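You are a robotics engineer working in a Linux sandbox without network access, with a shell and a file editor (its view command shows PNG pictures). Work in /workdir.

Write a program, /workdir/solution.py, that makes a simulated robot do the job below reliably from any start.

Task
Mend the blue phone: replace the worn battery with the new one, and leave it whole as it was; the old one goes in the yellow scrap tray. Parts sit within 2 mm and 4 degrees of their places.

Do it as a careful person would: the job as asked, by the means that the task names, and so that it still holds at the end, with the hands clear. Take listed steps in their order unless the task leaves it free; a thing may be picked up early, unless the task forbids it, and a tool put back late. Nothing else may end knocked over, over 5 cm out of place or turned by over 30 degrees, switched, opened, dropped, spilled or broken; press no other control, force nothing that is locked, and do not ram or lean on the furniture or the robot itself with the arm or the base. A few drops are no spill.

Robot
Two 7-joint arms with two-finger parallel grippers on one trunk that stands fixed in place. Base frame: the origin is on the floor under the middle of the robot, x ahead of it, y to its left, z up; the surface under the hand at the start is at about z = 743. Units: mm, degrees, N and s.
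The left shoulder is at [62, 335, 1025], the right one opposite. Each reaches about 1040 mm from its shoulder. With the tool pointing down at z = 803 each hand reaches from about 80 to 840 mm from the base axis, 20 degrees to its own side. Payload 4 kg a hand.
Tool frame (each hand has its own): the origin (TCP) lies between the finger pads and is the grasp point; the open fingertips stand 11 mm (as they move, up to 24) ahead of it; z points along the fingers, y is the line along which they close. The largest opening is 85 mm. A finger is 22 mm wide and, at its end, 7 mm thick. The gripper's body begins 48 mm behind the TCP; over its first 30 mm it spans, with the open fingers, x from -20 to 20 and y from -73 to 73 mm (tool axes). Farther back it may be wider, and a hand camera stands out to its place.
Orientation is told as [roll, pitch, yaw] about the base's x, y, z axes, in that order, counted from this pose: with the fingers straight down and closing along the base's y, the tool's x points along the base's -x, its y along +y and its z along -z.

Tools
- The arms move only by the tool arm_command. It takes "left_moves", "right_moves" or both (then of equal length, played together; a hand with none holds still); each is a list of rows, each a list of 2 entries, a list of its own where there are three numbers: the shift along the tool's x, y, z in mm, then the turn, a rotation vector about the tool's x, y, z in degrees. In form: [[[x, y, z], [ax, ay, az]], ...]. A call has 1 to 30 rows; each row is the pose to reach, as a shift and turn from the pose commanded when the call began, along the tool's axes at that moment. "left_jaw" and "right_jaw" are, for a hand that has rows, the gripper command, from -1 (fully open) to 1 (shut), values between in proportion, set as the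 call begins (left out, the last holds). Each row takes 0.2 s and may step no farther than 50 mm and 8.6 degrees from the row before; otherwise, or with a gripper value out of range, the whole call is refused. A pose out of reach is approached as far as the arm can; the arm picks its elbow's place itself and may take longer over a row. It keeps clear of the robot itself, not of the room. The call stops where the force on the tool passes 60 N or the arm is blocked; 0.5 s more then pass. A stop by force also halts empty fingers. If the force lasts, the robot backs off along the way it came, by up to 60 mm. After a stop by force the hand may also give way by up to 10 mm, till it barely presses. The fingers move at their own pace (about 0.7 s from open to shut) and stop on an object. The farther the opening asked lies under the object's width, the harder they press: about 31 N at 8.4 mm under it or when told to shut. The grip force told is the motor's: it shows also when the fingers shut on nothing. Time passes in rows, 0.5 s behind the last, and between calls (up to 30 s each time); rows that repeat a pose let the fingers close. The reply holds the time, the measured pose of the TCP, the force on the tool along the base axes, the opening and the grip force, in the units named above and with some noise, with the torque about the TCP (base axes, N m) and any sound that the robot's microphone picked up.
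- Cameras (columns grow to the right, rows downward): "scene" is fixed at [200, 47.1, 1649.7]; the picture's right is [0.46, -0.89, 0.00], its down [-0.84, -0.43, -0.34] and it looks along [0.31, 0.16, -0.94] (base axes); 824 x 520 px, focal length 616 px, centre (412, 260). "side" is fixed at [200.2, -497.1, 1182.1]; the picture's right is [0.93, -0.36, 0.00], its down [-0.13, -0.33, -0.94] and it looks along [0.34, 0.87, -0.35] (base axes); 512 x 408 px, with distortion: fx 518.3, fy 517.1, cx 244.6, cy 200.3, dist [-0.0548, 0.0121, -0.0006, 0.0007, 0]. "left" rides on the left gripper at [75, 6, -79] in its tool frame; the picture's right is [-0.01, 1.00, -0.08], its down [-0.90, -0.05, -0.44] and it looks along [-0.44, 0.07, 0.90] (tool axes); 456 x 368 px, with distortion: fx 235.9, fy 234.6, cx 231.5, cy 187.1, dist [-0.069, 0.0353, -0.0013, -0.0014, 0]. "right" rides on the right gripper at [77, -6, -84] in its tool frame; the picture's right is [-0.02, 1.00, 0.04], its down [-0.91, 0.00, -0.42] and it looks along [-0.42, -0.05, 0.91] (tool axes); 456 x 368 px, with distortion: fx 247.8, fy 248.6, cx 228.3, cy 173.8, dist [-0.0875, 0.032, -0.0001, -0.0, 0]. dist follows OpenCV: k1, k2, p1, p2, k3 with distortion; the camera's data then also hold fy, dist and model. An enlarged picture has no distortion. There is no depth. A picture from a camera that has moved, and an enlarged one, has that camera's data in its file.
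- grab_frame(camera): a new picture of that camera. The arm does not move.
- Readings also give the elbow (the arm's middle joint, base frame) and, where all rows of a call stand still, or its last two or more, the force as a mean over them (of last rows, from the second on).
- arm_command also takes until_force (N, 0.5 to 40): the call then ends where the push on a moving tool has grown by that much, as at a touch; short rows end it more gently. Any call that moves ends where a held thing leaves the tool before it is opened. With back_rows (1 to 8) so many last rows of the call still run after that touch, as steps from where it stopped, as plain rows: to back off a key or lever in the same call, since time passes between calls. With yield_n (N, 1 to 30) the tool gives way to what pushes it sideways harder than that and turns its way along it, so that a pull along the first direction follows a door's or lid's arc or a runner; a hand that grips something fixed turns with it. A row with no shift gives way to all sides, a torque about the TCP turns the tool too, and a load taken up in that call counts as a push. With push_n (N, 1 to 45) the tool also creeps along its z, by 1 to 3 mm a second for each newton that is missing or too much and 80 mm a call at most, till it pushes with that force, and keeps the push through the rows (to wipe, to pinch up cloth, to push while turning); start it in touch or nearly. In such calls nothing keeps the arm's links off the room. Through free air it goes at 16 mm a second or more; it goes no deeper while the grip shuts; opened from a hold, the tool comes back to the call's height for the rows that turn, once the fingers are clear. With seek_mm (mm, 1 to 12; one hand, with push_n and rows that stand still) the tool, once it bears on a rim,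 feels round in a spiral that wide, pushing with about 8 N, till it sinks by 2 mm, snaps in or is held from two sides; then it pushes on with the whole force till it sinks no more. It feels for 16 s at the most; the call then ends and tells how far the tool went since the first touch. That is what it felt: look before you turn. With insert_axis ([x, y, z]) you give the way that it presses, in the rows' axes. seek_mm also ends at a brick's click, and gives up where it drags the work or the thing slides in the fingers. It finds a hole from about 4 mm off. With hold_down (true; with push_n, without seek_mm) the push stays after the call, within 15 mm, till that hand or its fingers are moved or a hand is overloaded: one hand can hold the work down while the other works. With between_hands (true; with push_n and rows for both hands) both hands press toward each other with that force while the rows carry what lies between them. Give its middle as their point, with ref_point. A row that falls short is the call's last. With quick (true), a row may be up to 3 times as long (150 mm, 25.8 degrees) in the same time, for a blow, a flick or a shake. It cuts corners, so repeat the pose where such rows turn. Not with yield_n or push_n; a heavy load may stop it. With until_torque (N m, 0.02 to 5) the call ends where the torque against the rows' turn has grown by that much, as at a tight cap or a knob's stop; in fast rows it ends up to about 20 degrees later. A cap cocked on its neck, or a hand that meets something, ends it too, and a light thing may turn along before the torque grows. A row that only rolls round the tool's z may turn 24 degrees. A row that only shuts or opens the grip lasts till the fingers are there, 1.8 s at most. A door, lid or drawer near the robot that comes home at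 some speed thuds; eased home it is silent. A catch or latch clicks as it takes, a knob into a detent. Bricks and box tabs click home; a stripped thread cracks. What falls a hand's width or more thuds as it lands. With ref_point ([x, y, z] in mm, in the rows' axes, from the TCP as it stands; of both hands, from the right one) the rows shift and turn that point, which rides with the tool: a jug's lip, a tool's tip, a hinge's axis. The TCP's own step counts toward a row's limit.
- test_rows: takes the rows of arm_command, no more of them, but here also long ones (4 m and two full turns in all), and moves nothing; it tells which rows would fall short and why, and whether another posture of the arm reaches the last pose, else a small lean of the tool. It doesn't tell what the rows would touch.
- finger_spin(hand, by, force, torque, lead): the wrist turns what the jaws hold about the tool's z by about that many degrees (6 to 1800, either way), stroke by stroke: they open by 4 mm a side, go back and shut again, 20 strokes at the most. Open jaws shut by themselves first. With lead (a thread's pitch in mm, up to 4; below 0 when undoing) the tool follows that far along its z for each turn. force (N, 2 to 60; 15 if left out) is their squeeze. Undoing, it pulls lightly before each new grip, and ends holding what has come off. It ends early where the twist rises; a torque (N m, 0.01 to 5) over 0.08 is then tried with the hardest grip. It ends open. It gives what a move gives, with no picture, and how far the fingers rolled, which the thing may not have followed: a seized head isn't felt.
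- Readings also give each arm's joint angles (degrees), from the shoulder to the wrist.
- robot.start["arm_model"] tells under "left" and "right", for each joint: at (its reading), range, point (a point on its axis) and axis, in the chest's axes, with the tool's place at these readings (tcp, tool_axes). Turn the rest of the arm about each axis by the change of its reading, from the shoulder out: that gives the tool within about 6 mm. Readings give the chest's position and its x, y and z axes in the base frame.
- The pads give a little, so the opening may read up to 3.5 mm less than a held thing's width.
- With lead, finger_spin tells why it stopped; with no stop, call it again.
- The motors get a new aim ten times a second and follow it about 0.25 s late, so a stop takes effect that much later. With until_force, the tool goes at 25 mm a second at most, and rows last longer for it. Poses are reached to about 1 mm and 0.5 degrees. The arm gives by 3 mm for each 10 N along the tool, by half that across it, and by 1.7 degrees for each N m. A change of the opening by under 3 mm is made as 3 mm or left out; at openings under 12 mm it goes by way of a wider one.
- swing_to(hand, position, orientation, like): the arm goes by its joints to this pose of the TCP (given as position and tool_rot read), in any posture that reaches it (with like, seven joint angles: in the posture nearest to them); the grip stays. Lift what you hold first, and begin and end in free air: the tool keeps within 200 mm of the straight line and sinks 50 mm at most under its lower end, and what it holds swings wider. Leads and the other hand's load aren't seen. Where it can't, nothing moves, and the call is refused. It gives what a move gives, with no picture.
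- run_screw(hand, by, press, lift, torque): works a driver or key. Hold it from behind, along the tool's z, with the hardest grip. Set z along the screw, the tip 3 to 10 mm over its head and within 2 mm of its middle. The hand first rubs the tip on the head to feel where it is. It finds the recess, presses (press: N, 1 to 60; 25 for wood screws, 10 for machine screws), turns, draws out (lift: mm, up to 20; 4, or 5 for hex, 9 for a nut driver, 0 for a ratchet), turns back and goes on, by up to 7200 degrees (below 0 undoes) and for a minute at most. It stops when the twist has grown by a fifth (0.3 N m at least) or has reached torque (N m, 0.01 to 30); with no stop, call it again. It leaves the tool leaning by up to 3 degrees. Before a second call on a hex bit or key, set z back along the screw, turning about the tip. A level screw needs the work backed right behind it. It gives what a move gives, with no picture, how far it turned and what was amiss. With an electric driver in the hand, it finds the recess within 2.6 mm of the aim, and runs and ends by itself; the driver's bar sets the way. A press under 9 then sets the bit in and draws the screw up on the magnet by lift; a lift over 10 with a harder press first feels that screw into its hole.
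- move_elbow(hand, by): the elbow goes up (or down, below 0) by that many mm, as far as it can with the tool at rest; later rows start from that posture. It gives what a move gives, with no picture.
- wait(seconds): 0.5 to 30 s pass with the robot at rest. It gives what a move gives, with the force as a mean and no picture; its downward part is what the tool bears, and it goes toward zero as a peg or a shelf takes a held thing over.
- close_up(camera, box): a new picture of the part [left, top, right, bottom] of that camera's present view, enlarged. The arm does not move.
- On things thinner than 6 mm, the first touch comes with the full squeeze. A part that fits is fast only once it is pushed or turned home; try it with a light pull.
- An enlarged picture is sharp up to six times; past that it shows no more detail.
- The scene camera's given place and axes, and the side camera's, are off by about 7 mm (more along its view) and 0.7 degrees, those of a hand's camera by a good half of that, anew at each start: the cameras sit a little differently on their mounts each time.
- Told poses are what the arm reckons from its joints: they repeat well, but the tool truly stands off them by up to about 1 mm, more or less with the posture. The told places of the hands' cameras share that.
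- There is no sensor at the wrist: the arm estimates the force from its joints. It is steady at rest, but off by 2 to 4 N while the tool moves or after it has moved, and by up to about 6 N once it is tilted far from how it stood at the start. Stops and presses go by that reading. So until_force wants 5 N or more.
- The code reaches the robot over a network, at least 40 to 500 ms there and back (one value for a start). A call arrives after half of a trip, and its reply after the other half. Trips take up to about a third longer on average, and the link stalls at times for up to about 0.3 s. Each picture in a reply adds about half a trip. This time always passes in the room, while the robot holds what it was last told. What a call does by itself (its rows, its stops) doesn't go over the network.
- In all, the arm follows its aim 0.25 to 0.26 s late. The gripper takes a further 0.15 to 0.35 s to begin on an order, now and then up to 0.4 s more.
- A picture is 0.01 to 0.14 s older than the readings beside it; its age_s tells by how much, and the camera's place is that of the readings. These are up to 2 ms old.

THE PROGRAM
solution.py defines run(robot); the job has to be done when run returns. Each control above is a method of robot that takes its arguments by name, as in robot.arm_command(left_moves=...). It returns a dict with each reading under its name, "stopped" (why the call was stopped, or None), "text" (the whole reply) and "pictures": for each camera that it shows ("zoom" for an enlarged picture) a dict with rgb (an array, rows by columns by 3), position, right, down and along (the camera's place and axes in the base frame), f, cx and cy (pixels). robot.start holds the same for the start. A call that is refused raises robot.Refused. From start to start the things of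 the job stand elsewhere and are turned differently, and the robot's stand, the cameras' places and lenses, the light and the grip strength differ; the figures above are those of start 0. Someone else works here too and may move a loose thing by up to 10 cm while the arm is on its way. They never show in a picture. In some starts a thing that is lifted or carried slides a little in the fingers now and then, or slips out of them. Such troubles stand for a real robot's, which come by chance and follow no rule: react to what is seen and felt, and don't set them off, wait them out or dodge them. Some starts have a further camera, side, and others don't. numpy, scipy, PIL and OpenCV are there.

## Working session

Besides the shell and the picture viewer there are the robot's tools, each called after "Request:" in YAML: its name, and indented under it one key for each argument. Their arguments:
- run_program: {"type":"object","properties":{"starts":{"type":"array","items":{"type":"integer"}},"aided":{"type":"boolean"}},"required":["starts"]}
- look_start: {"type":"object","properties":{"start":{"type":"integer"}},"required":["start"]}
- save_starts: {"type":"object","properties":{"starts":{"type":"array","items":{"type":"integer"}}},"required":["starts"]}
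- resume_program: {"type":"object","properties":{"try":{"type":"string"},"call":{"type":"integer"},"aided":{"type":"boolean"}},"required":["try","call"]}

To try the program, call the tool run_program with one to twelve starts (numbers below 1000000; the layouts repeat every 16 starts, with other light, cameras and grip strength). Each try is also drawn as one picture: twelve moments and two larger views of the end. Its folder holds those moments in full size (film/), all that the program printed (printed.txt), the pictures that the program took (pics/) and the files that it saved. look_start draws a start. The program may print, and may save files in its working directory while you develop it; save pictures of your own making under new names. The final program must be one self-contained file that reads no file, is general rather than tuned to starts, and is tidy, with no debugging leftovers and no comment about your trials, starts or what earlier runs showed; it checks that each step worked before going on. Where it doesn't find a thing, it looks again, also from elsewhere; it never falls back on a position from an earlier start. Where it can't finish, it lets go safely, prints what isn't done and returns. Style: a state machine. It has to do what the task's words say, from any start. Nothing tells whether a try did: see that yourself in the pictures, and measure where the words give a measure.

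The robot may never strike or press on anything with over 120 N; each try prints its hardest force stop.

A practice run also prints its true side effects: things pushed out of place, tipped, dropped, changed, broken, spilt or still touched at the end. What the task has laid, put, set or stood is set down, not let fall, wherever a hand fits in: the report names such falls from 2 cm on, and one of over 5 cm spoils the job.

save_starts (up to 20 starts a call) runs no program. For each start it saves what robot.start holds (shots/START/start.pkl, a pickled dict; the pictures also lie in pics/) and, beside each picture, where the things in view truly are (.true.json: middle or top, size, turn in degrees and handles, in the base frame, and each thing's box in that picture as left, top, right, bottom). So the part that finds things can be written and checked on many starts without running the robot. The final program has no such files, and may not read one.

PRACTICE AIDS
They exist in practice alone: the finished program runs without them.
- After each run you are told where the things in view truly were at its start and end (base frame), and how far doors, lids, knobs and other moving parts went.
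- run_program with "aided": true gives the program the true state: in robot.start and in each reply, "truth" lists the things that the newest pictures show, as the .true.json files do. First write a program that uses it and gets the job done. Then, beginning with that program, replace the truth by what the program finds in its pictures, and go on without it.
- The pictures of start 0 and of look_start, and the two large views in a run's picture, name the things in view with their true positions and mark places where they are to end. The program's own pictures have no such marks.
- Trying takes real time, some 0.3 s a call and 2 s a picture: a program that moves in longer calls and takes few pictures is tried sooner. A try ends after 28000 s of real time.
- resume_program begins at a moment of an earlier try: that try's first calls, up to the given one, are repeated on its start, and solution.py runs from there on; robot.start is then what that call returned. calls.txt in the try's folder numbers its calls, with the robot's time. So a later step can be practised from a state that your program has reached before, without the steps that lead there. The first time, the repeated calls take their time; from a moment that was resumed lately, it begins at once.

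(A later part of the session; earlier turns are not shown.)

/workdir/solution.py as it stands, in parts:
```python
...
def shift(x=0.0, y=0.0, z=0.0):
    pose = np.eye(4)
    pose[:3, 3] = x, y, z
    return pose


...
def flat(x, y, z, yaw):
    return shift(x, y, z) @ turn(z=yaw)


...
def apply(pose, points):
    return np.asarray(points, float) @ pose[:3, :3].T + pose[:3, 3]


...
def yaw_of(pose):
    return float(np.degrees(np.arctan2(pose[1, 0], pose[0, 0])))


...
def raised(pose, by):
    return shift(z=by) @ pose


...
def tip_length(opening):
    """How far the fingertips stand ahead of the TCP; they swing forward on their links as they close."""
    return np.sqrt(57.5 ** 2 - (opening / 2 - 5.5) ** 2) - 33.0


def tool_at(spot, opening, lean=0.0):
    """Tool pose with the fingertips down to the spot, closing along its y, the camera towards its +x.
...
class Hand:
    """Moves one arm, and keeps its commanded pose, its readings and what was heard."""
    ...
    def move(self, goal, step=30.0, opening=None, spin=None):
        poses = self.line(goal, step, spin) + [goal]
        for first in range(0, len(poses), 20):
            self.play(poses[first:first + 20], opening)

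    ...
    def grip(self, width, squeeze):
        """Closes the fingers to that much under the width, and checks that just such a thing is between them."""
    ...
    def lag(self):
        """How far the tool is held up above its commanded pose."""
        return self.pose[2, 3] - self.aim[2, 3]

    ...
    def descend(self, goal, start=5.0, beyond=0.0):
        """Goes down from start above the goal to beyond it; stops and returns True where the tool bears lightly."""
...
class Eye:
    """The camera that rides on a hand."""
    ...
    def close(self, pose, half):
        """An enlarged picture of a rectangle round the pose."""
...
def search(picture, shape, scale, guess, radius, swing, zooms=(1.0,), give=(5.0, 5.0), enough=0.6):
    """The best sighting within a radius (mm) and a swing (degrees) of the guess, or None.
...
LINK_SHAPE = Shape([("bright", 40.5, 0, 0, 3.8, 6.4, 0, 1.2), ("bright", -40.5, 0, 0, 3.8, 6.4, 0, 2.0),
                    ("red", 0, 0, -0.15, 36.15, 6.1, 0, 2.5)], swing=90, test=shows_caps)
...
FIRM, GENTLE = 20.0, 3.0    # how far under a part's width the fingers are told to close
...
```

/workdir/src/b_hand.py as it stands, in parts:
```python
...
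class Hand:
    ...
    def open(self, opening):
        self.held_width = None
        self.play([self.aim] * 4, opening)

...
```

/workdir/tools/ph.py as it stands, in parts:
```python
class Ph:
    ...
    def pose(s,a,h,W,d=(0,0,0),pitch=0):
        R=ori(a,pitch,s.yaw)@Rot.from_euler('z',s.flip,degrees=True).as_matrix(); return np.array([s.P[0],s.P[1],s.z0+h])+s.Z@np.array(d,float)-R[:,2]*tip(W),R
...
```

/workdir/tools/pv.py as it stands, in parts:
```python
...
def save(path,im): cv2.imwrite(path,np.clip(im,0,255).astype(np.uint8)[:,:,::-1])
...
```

View /workdir/runs/055_start159/film.png

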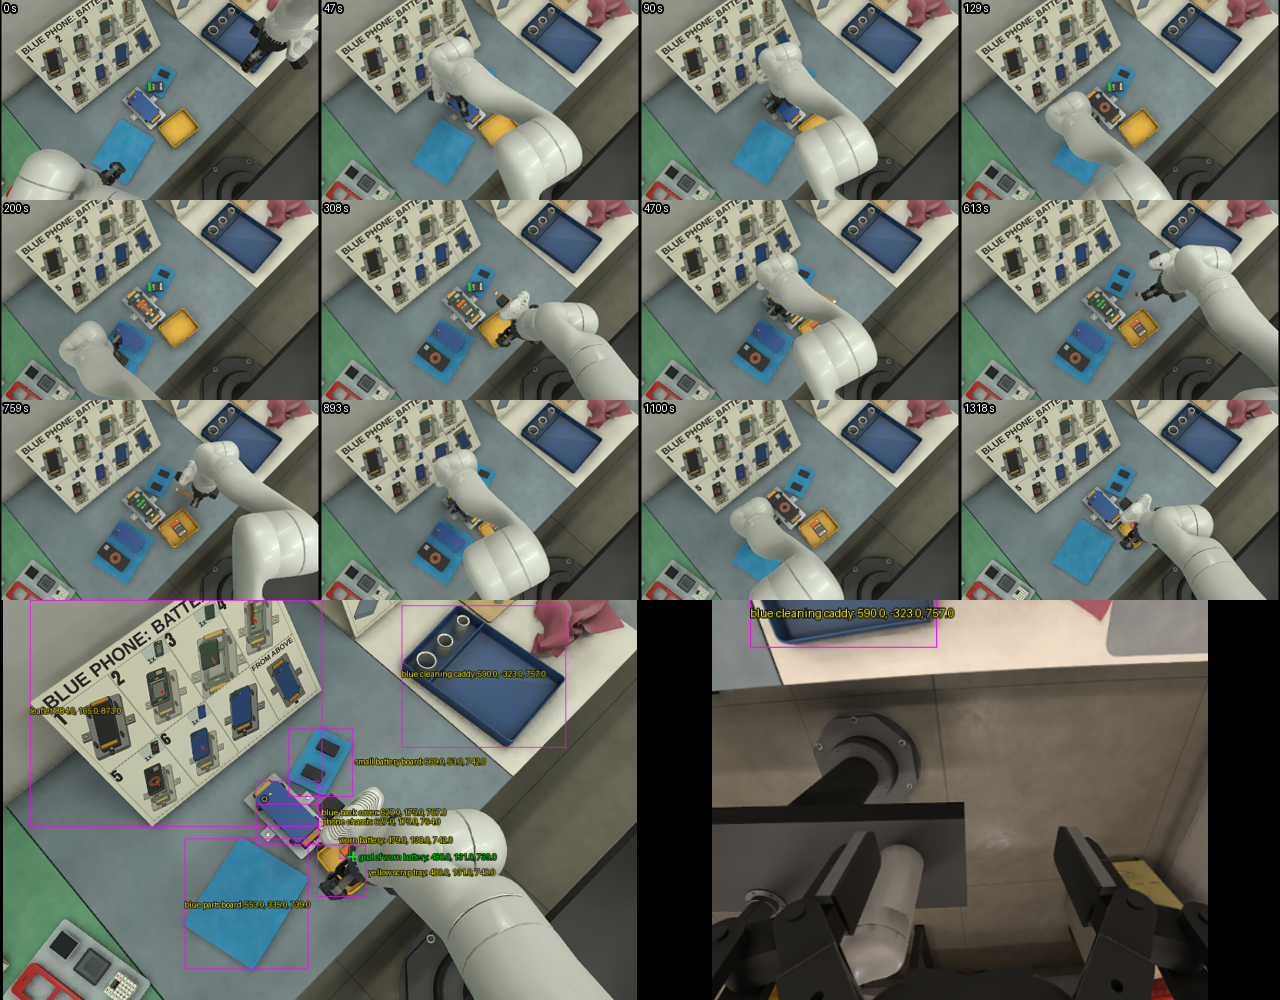

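```bash
cd /workdir && cat > /tmp/mont.py <<'E'
import sys,glob,os
from PIL import Image,ImageDraw
d,out=sys.argv[1:3]; ids=sys.argv[3:]
W,H=400,330; C=4
fs=[sorted(glob.glob(f'{d}/pics/{i}_*.png'))[0] for i in ids]
M=Image.new('RGB',(W*C,H*((len(fs)+C-1)//C)))
for k,f in enumerate(fs):
    im=Image.open(f).convert('RGB'); s=min(W/im.width,H/im.height); im=im.resize((int(im.width*s),int(im.height*s)))
    ImageDraw.Draw(im).text((3,3),os.path.basename(f),fill=(255,255,0)); M.paste(im,(W*(k%C),H*(k//C)))
M.save(out)
E
python /tmp/mont.py runs/055_start159 /tmp/m159a.png 183 203 207 211 235 463 472 478 524 553 559 581 590 619 624 634
python /tmp/mont.py runs/055_start159 /tmp/m159b.png 640 647 685 692 715 719 730 741 748 782 788 817 844 866 872 895; ls; ls *.md notes* 2>/dev/null
```

```text
build.sh
keep
pics
runs
shots
solution.py
src
start0
tools
v
x.py
```

View /tmp/m159a.png

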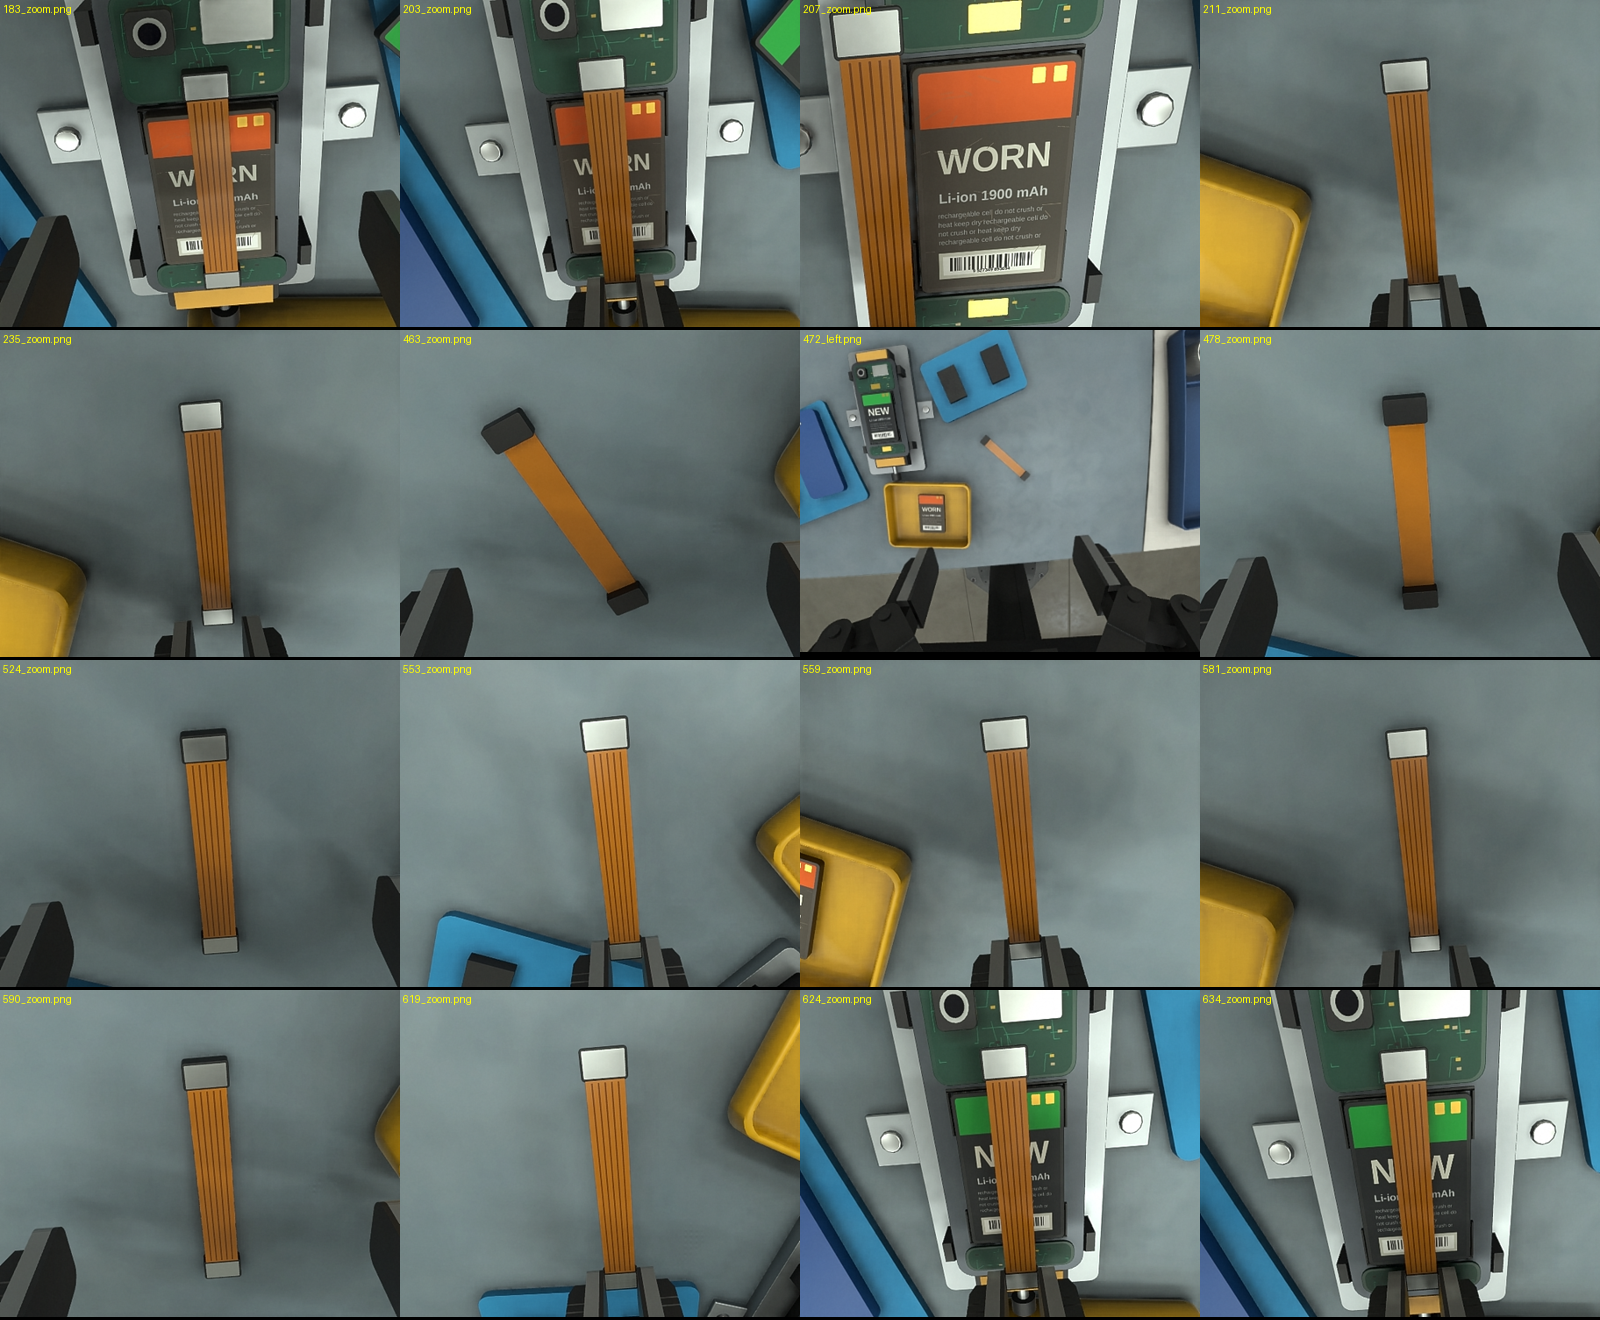

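View /tmp/m159b.png

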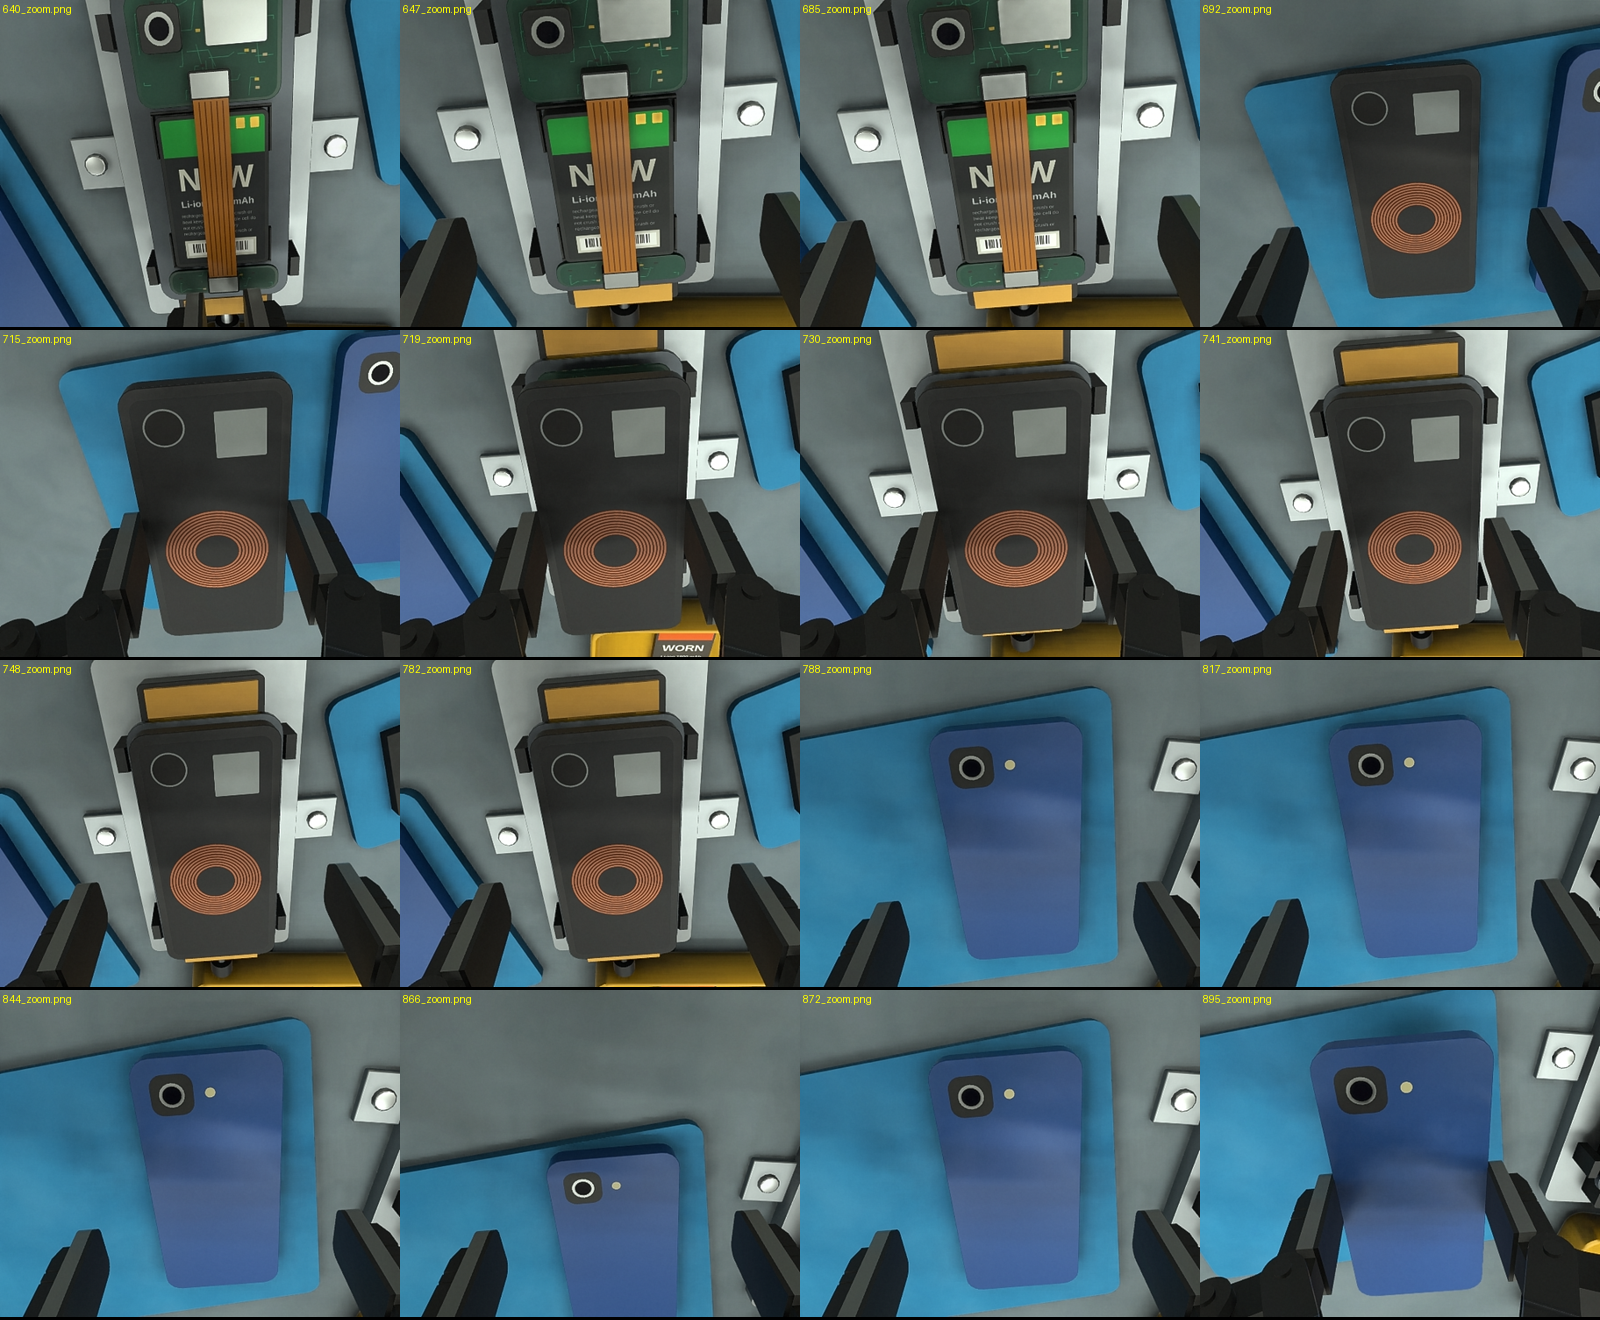

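```bash
cd /workdir && cat > /tmp/mont2.py <<'E'
import sys,glob,os
from PIL import Image,ImageDraw
W,H=200,165
starts=[158,160,162,165,166,157,163]
C=8
M=Image.new('RGB',(W*C,H*len(starts)))
for r,s in enumerate(starts):
    fs=sorted(glob.glob(f'runs/055_start{s}/pics/*.png'))
    if s in (157,163):
        wide=[i for i,f in enumerate(fs) if f.endswith(('left.png','right.png'))]
        print(s,[os.path.basename(fs[i]) for i in wide])
        k=wide[-1]; pick=fs[k-3:k+5]
    else:
        pick=[fs[i] for i in (-17,-16,-15,-14,-9,-8,-2,-1)]
    for c,f in enumerate(pick):
        im=Image.open(f).convert('RGB'); q=min(W/im.width,H/im.height); im=im.resize((int(im.width*q),int(im.height*q)))
        ImageDraw.Draw(im).text((3,3),f'{s} '+os.path.basename(f)[:3],fill=(255,255,0)); M.paste(im,(W*c,H*r))
M.save('/tmp/m_hidden.png')
E
python /tmp/mont2.py; grep -n close_up runs/055_start159/calls.txt | tail -28 | tr '\n' ';'; ls src; cat runs/055_start159/pics/685_zoom.json | head -c 400
```

```text
157 ['000_left.png', '000_right.png', '007_left.png', '015_left.png', '250_left.png', '288_left.png', '318_left.png', '488_left.png']
163 ['000_left.png', '000_right.png', '007_left.png', '015_left.png', '247_left.png', '323_left.png', '353_left.png', '482_left.png']
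500:500 752.6 s close_up;505:505 762.2 s close_up;527:527 792.4 s close_up;535:535 806.9 s close_up;563:563 848.7 s close_up;568:568 857.7 s close_up;578:578 870.8 s close_up;584:584 879.4 s close_up;591:591 888.3 s close_up;628:628 939.4 s close_up;634:634 947.8 s close_up;657:657 981.4 s close_up;661:661 986.8 s close_up;671:671 999.7 s close_up;682:682 1015.9 s close_up;689:689 1024.5 s close_up;722:722 1069.9 s close_up;728:728 1077.6 s close_up;756:756 1116.0 s close_up;783:783 1153.4 s close_up;804:804 1184.7 s close_up;810:810 1195.5 s close_up;832:832 1227.8 s close_up;836:836 1232.7 s close_up;847:847 1246.9 s close_up;854:854 1256.9 s close_up;861:861 1265.2 s close_up;895:895 1311.3 s close_up;a_base.py
b_hand.py
c_view.py
d_find.py
dev_collect.py
dev_head.py
dev_x.py
e_bench.py
f_job.py
t_drag.py
t_drop.py
t_flip.py
t_frame.py
{"position": [701.3, 178.6, 879.0], "right": [-0.0448, -0.9986, 0.0278], "down": [-0.8831, 0.0526, 0.4664], "along": [-0.4672, -0.0036, -0.8842], "f": 489.5, "cx": 228.9, "cy": 129.6, "age_s": 0.043}
```

View /tmp/m_hidden.png

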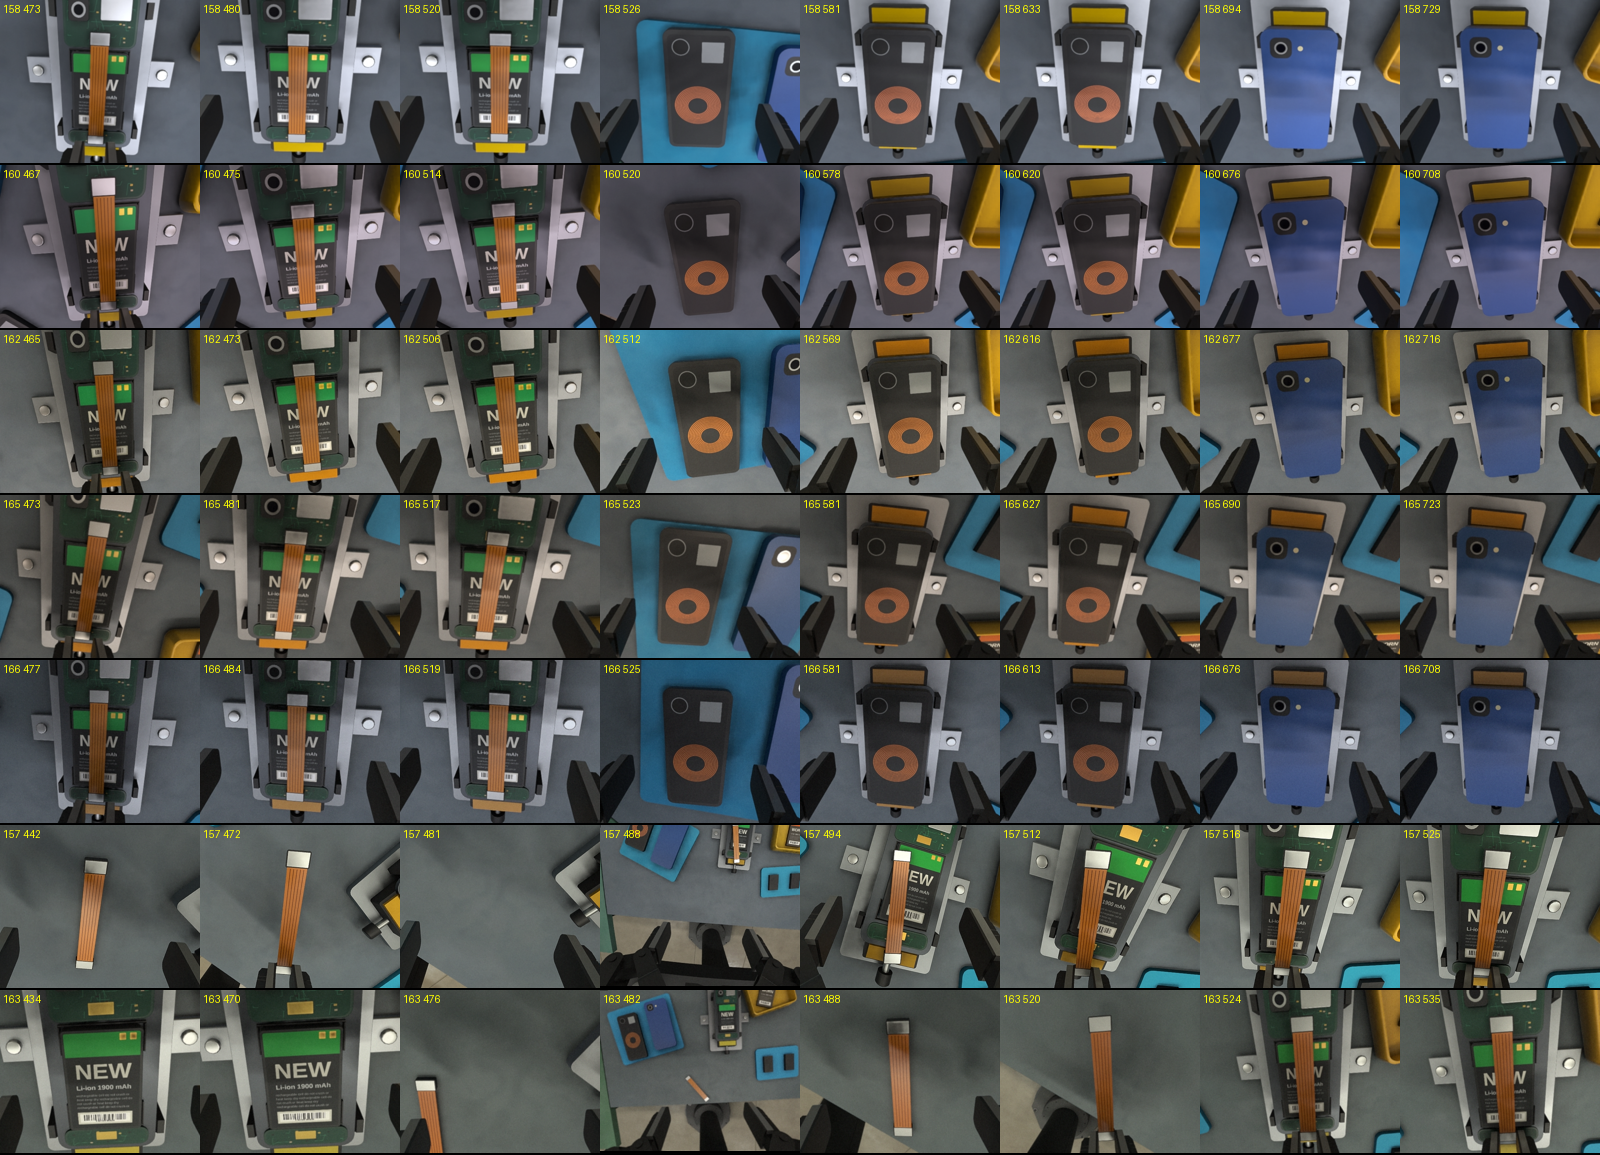

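```bash
cd /workdir && cp keep/final_a.py solution.py && cat >> solution.py <<'E'


def run(robot):
    hand = Hand(robot, "left")
    eye = Eye(hand)
    guess = flat(617, 175, 768, 3)
    seen = search(eye.close(guess, (65, 25)), LINK_SHAPE, 1.0, guess, 14, 10, (0.94, 1, 1.06))
    tips = apply(hand.pose, [0, 0, tip_length(85)])
    print("seen", seen.pose[:3, 3].round(1), "tips", tips.round(1))
    link = flat(*(tips - (0, 0, 15)), yaw_of(seen.pose))
    tool = tool_at(link @ shift(-46, 0, -4.4), 21)
    hand.move(raised(tool, 25), step=10)
    hand.open(21)
    hand.descend(tool, 7, 4)
    hand.grip(14, FIRM)
    print("gripped", hand.opening, hand.squeeze)
    hand.sounds.clear()
    for k in range(12):
        hand.move(raised(hand.aim, 1.0), step=3)
        print(k, "z", round(hand.pose[2, 3], 1), "lag", round(hand.lag(), 1), "Fz", hand.force[2], hand.sounds)
        if "pop" in hand.sounds:
            break
E
```

```text
(no output)
```

Request:
resume_program:
  try: "055_start159"
  call: 628

```text
start 159: the program ran to its end; ended at 976 s after 25 calls; force stops 0; side effects: bs flex is still touched; picture: runs/056_start159/film.png
truly, at the start (base frame, mm): new battery middle [659.0, 88.0, 750.0], turned -39.0 degrees; phone chassis middle [627.0, 175.0, 764.0], turned -87.0 degrees; blue back cover middle [627.0, 175.0, 767.0], turned -87.0 degrees; scrap top [479.0, 131.0, 739.0], turned -94.0 degrees; blue parts board middle [553.0, 335.0, 739.0], turned -73.0 degrees; white keymat middle [578.0, 589.0, 751.0], turned -75.0 degrees; clear screen lens middle [641.0, 606.0, 750.0], turned -75.0 degrees; yellow scrap tray middle [479.0, 131.0, 748.0], turned -94.0 degrees; silver arrow pad middle [554.0, 664.0, 751.0],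 turned -75.0 degrees; blue cleaning caddy middle [590.0, -323.0, 757.0], turned -83.0 degrees; small battery board middle [669.0, 53.0, 742.0], turned -69.0 degrees; small display middle [704.0, 623.0, 750.0], turned -75.0 degrees; wide parts board middle [621.0, 681.0, 742.0], turned -75.0 degrees; red front cover middle [648.0, 690.0, 746.0], turned -75.0 degrees
truly, at the end (base frame, mm): new battery middle [617.0, 175.0, 765.0], turned -88.0 degrees; phone chassis middle [627.0, 175.0, 764.0], turned -87.0 degrees; amber flex link middle [617.0, 175.0, 772.0], turned 93.0 degrees; black inner frame middle [558.0, 375.0, 745.0], turned -78.0 degrees; blue back cover middle [576.0, 293.0, 746.0], turned -78.0 degrees; worn battery middle [479.0, 130.0, 742.0], turned -94.0 degrees; scrap top [480.0, 131.0, 739.0], turned -94.0 degrees; yellow scrap tray middle [480.0, 131.0, 748.0], turned -94.0 degrees; small battery board middle [669.0, 53.0, 742.0], turned -69.0 degrees; blue parts board middle [553.0, 335.0, 739.0], turned -73.0 degrees; leaflet middle [884.0, 165.0, 873.0], turned -89.0 degrees; white keymat middle [578.0, 589.0, 751.0], turned -75.0 degrees; blue cleaning caddy middle [590.0, -323.0, 757.0], turned -83.0 degrees; clear screen lens middle [641.0, 606.0, 750.0], turned -75.0 degrees
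seen [609. 175. 764.] tips [616.2 175.5 783.7]
gripped 13.7 82.7
0 z 787.7 lag 2.3 Fz 5.3 []
1 z 787.8 lag 1.4 Fz 3.6 []
2 z 787.8 lag 0.4 Fz 2.4 []
3 z 787.8 lag -0.6 Fz 0.4 []
4 z 787.9 lag -1.5 Fz -1.0 []
5 z 787.9 lag -2.5 Fz -3.9 []
6 z 788.0 lag -3.4 Fz -4.0 []
7 z 788.0 lag -4.4 Fz -6.5 []
8 z 792.9 lag -0.5 Fz 0.0 ['pop']
```

```bash
cd /workdir && cp keep/final_a.py solution.py && md5sum solution.py && tail -4 solution.py
```

```text
9ee9c533d69ef0bdb9ff81769a21a5fb  solution.py


def run(robot):
    Job(robot).run()
```

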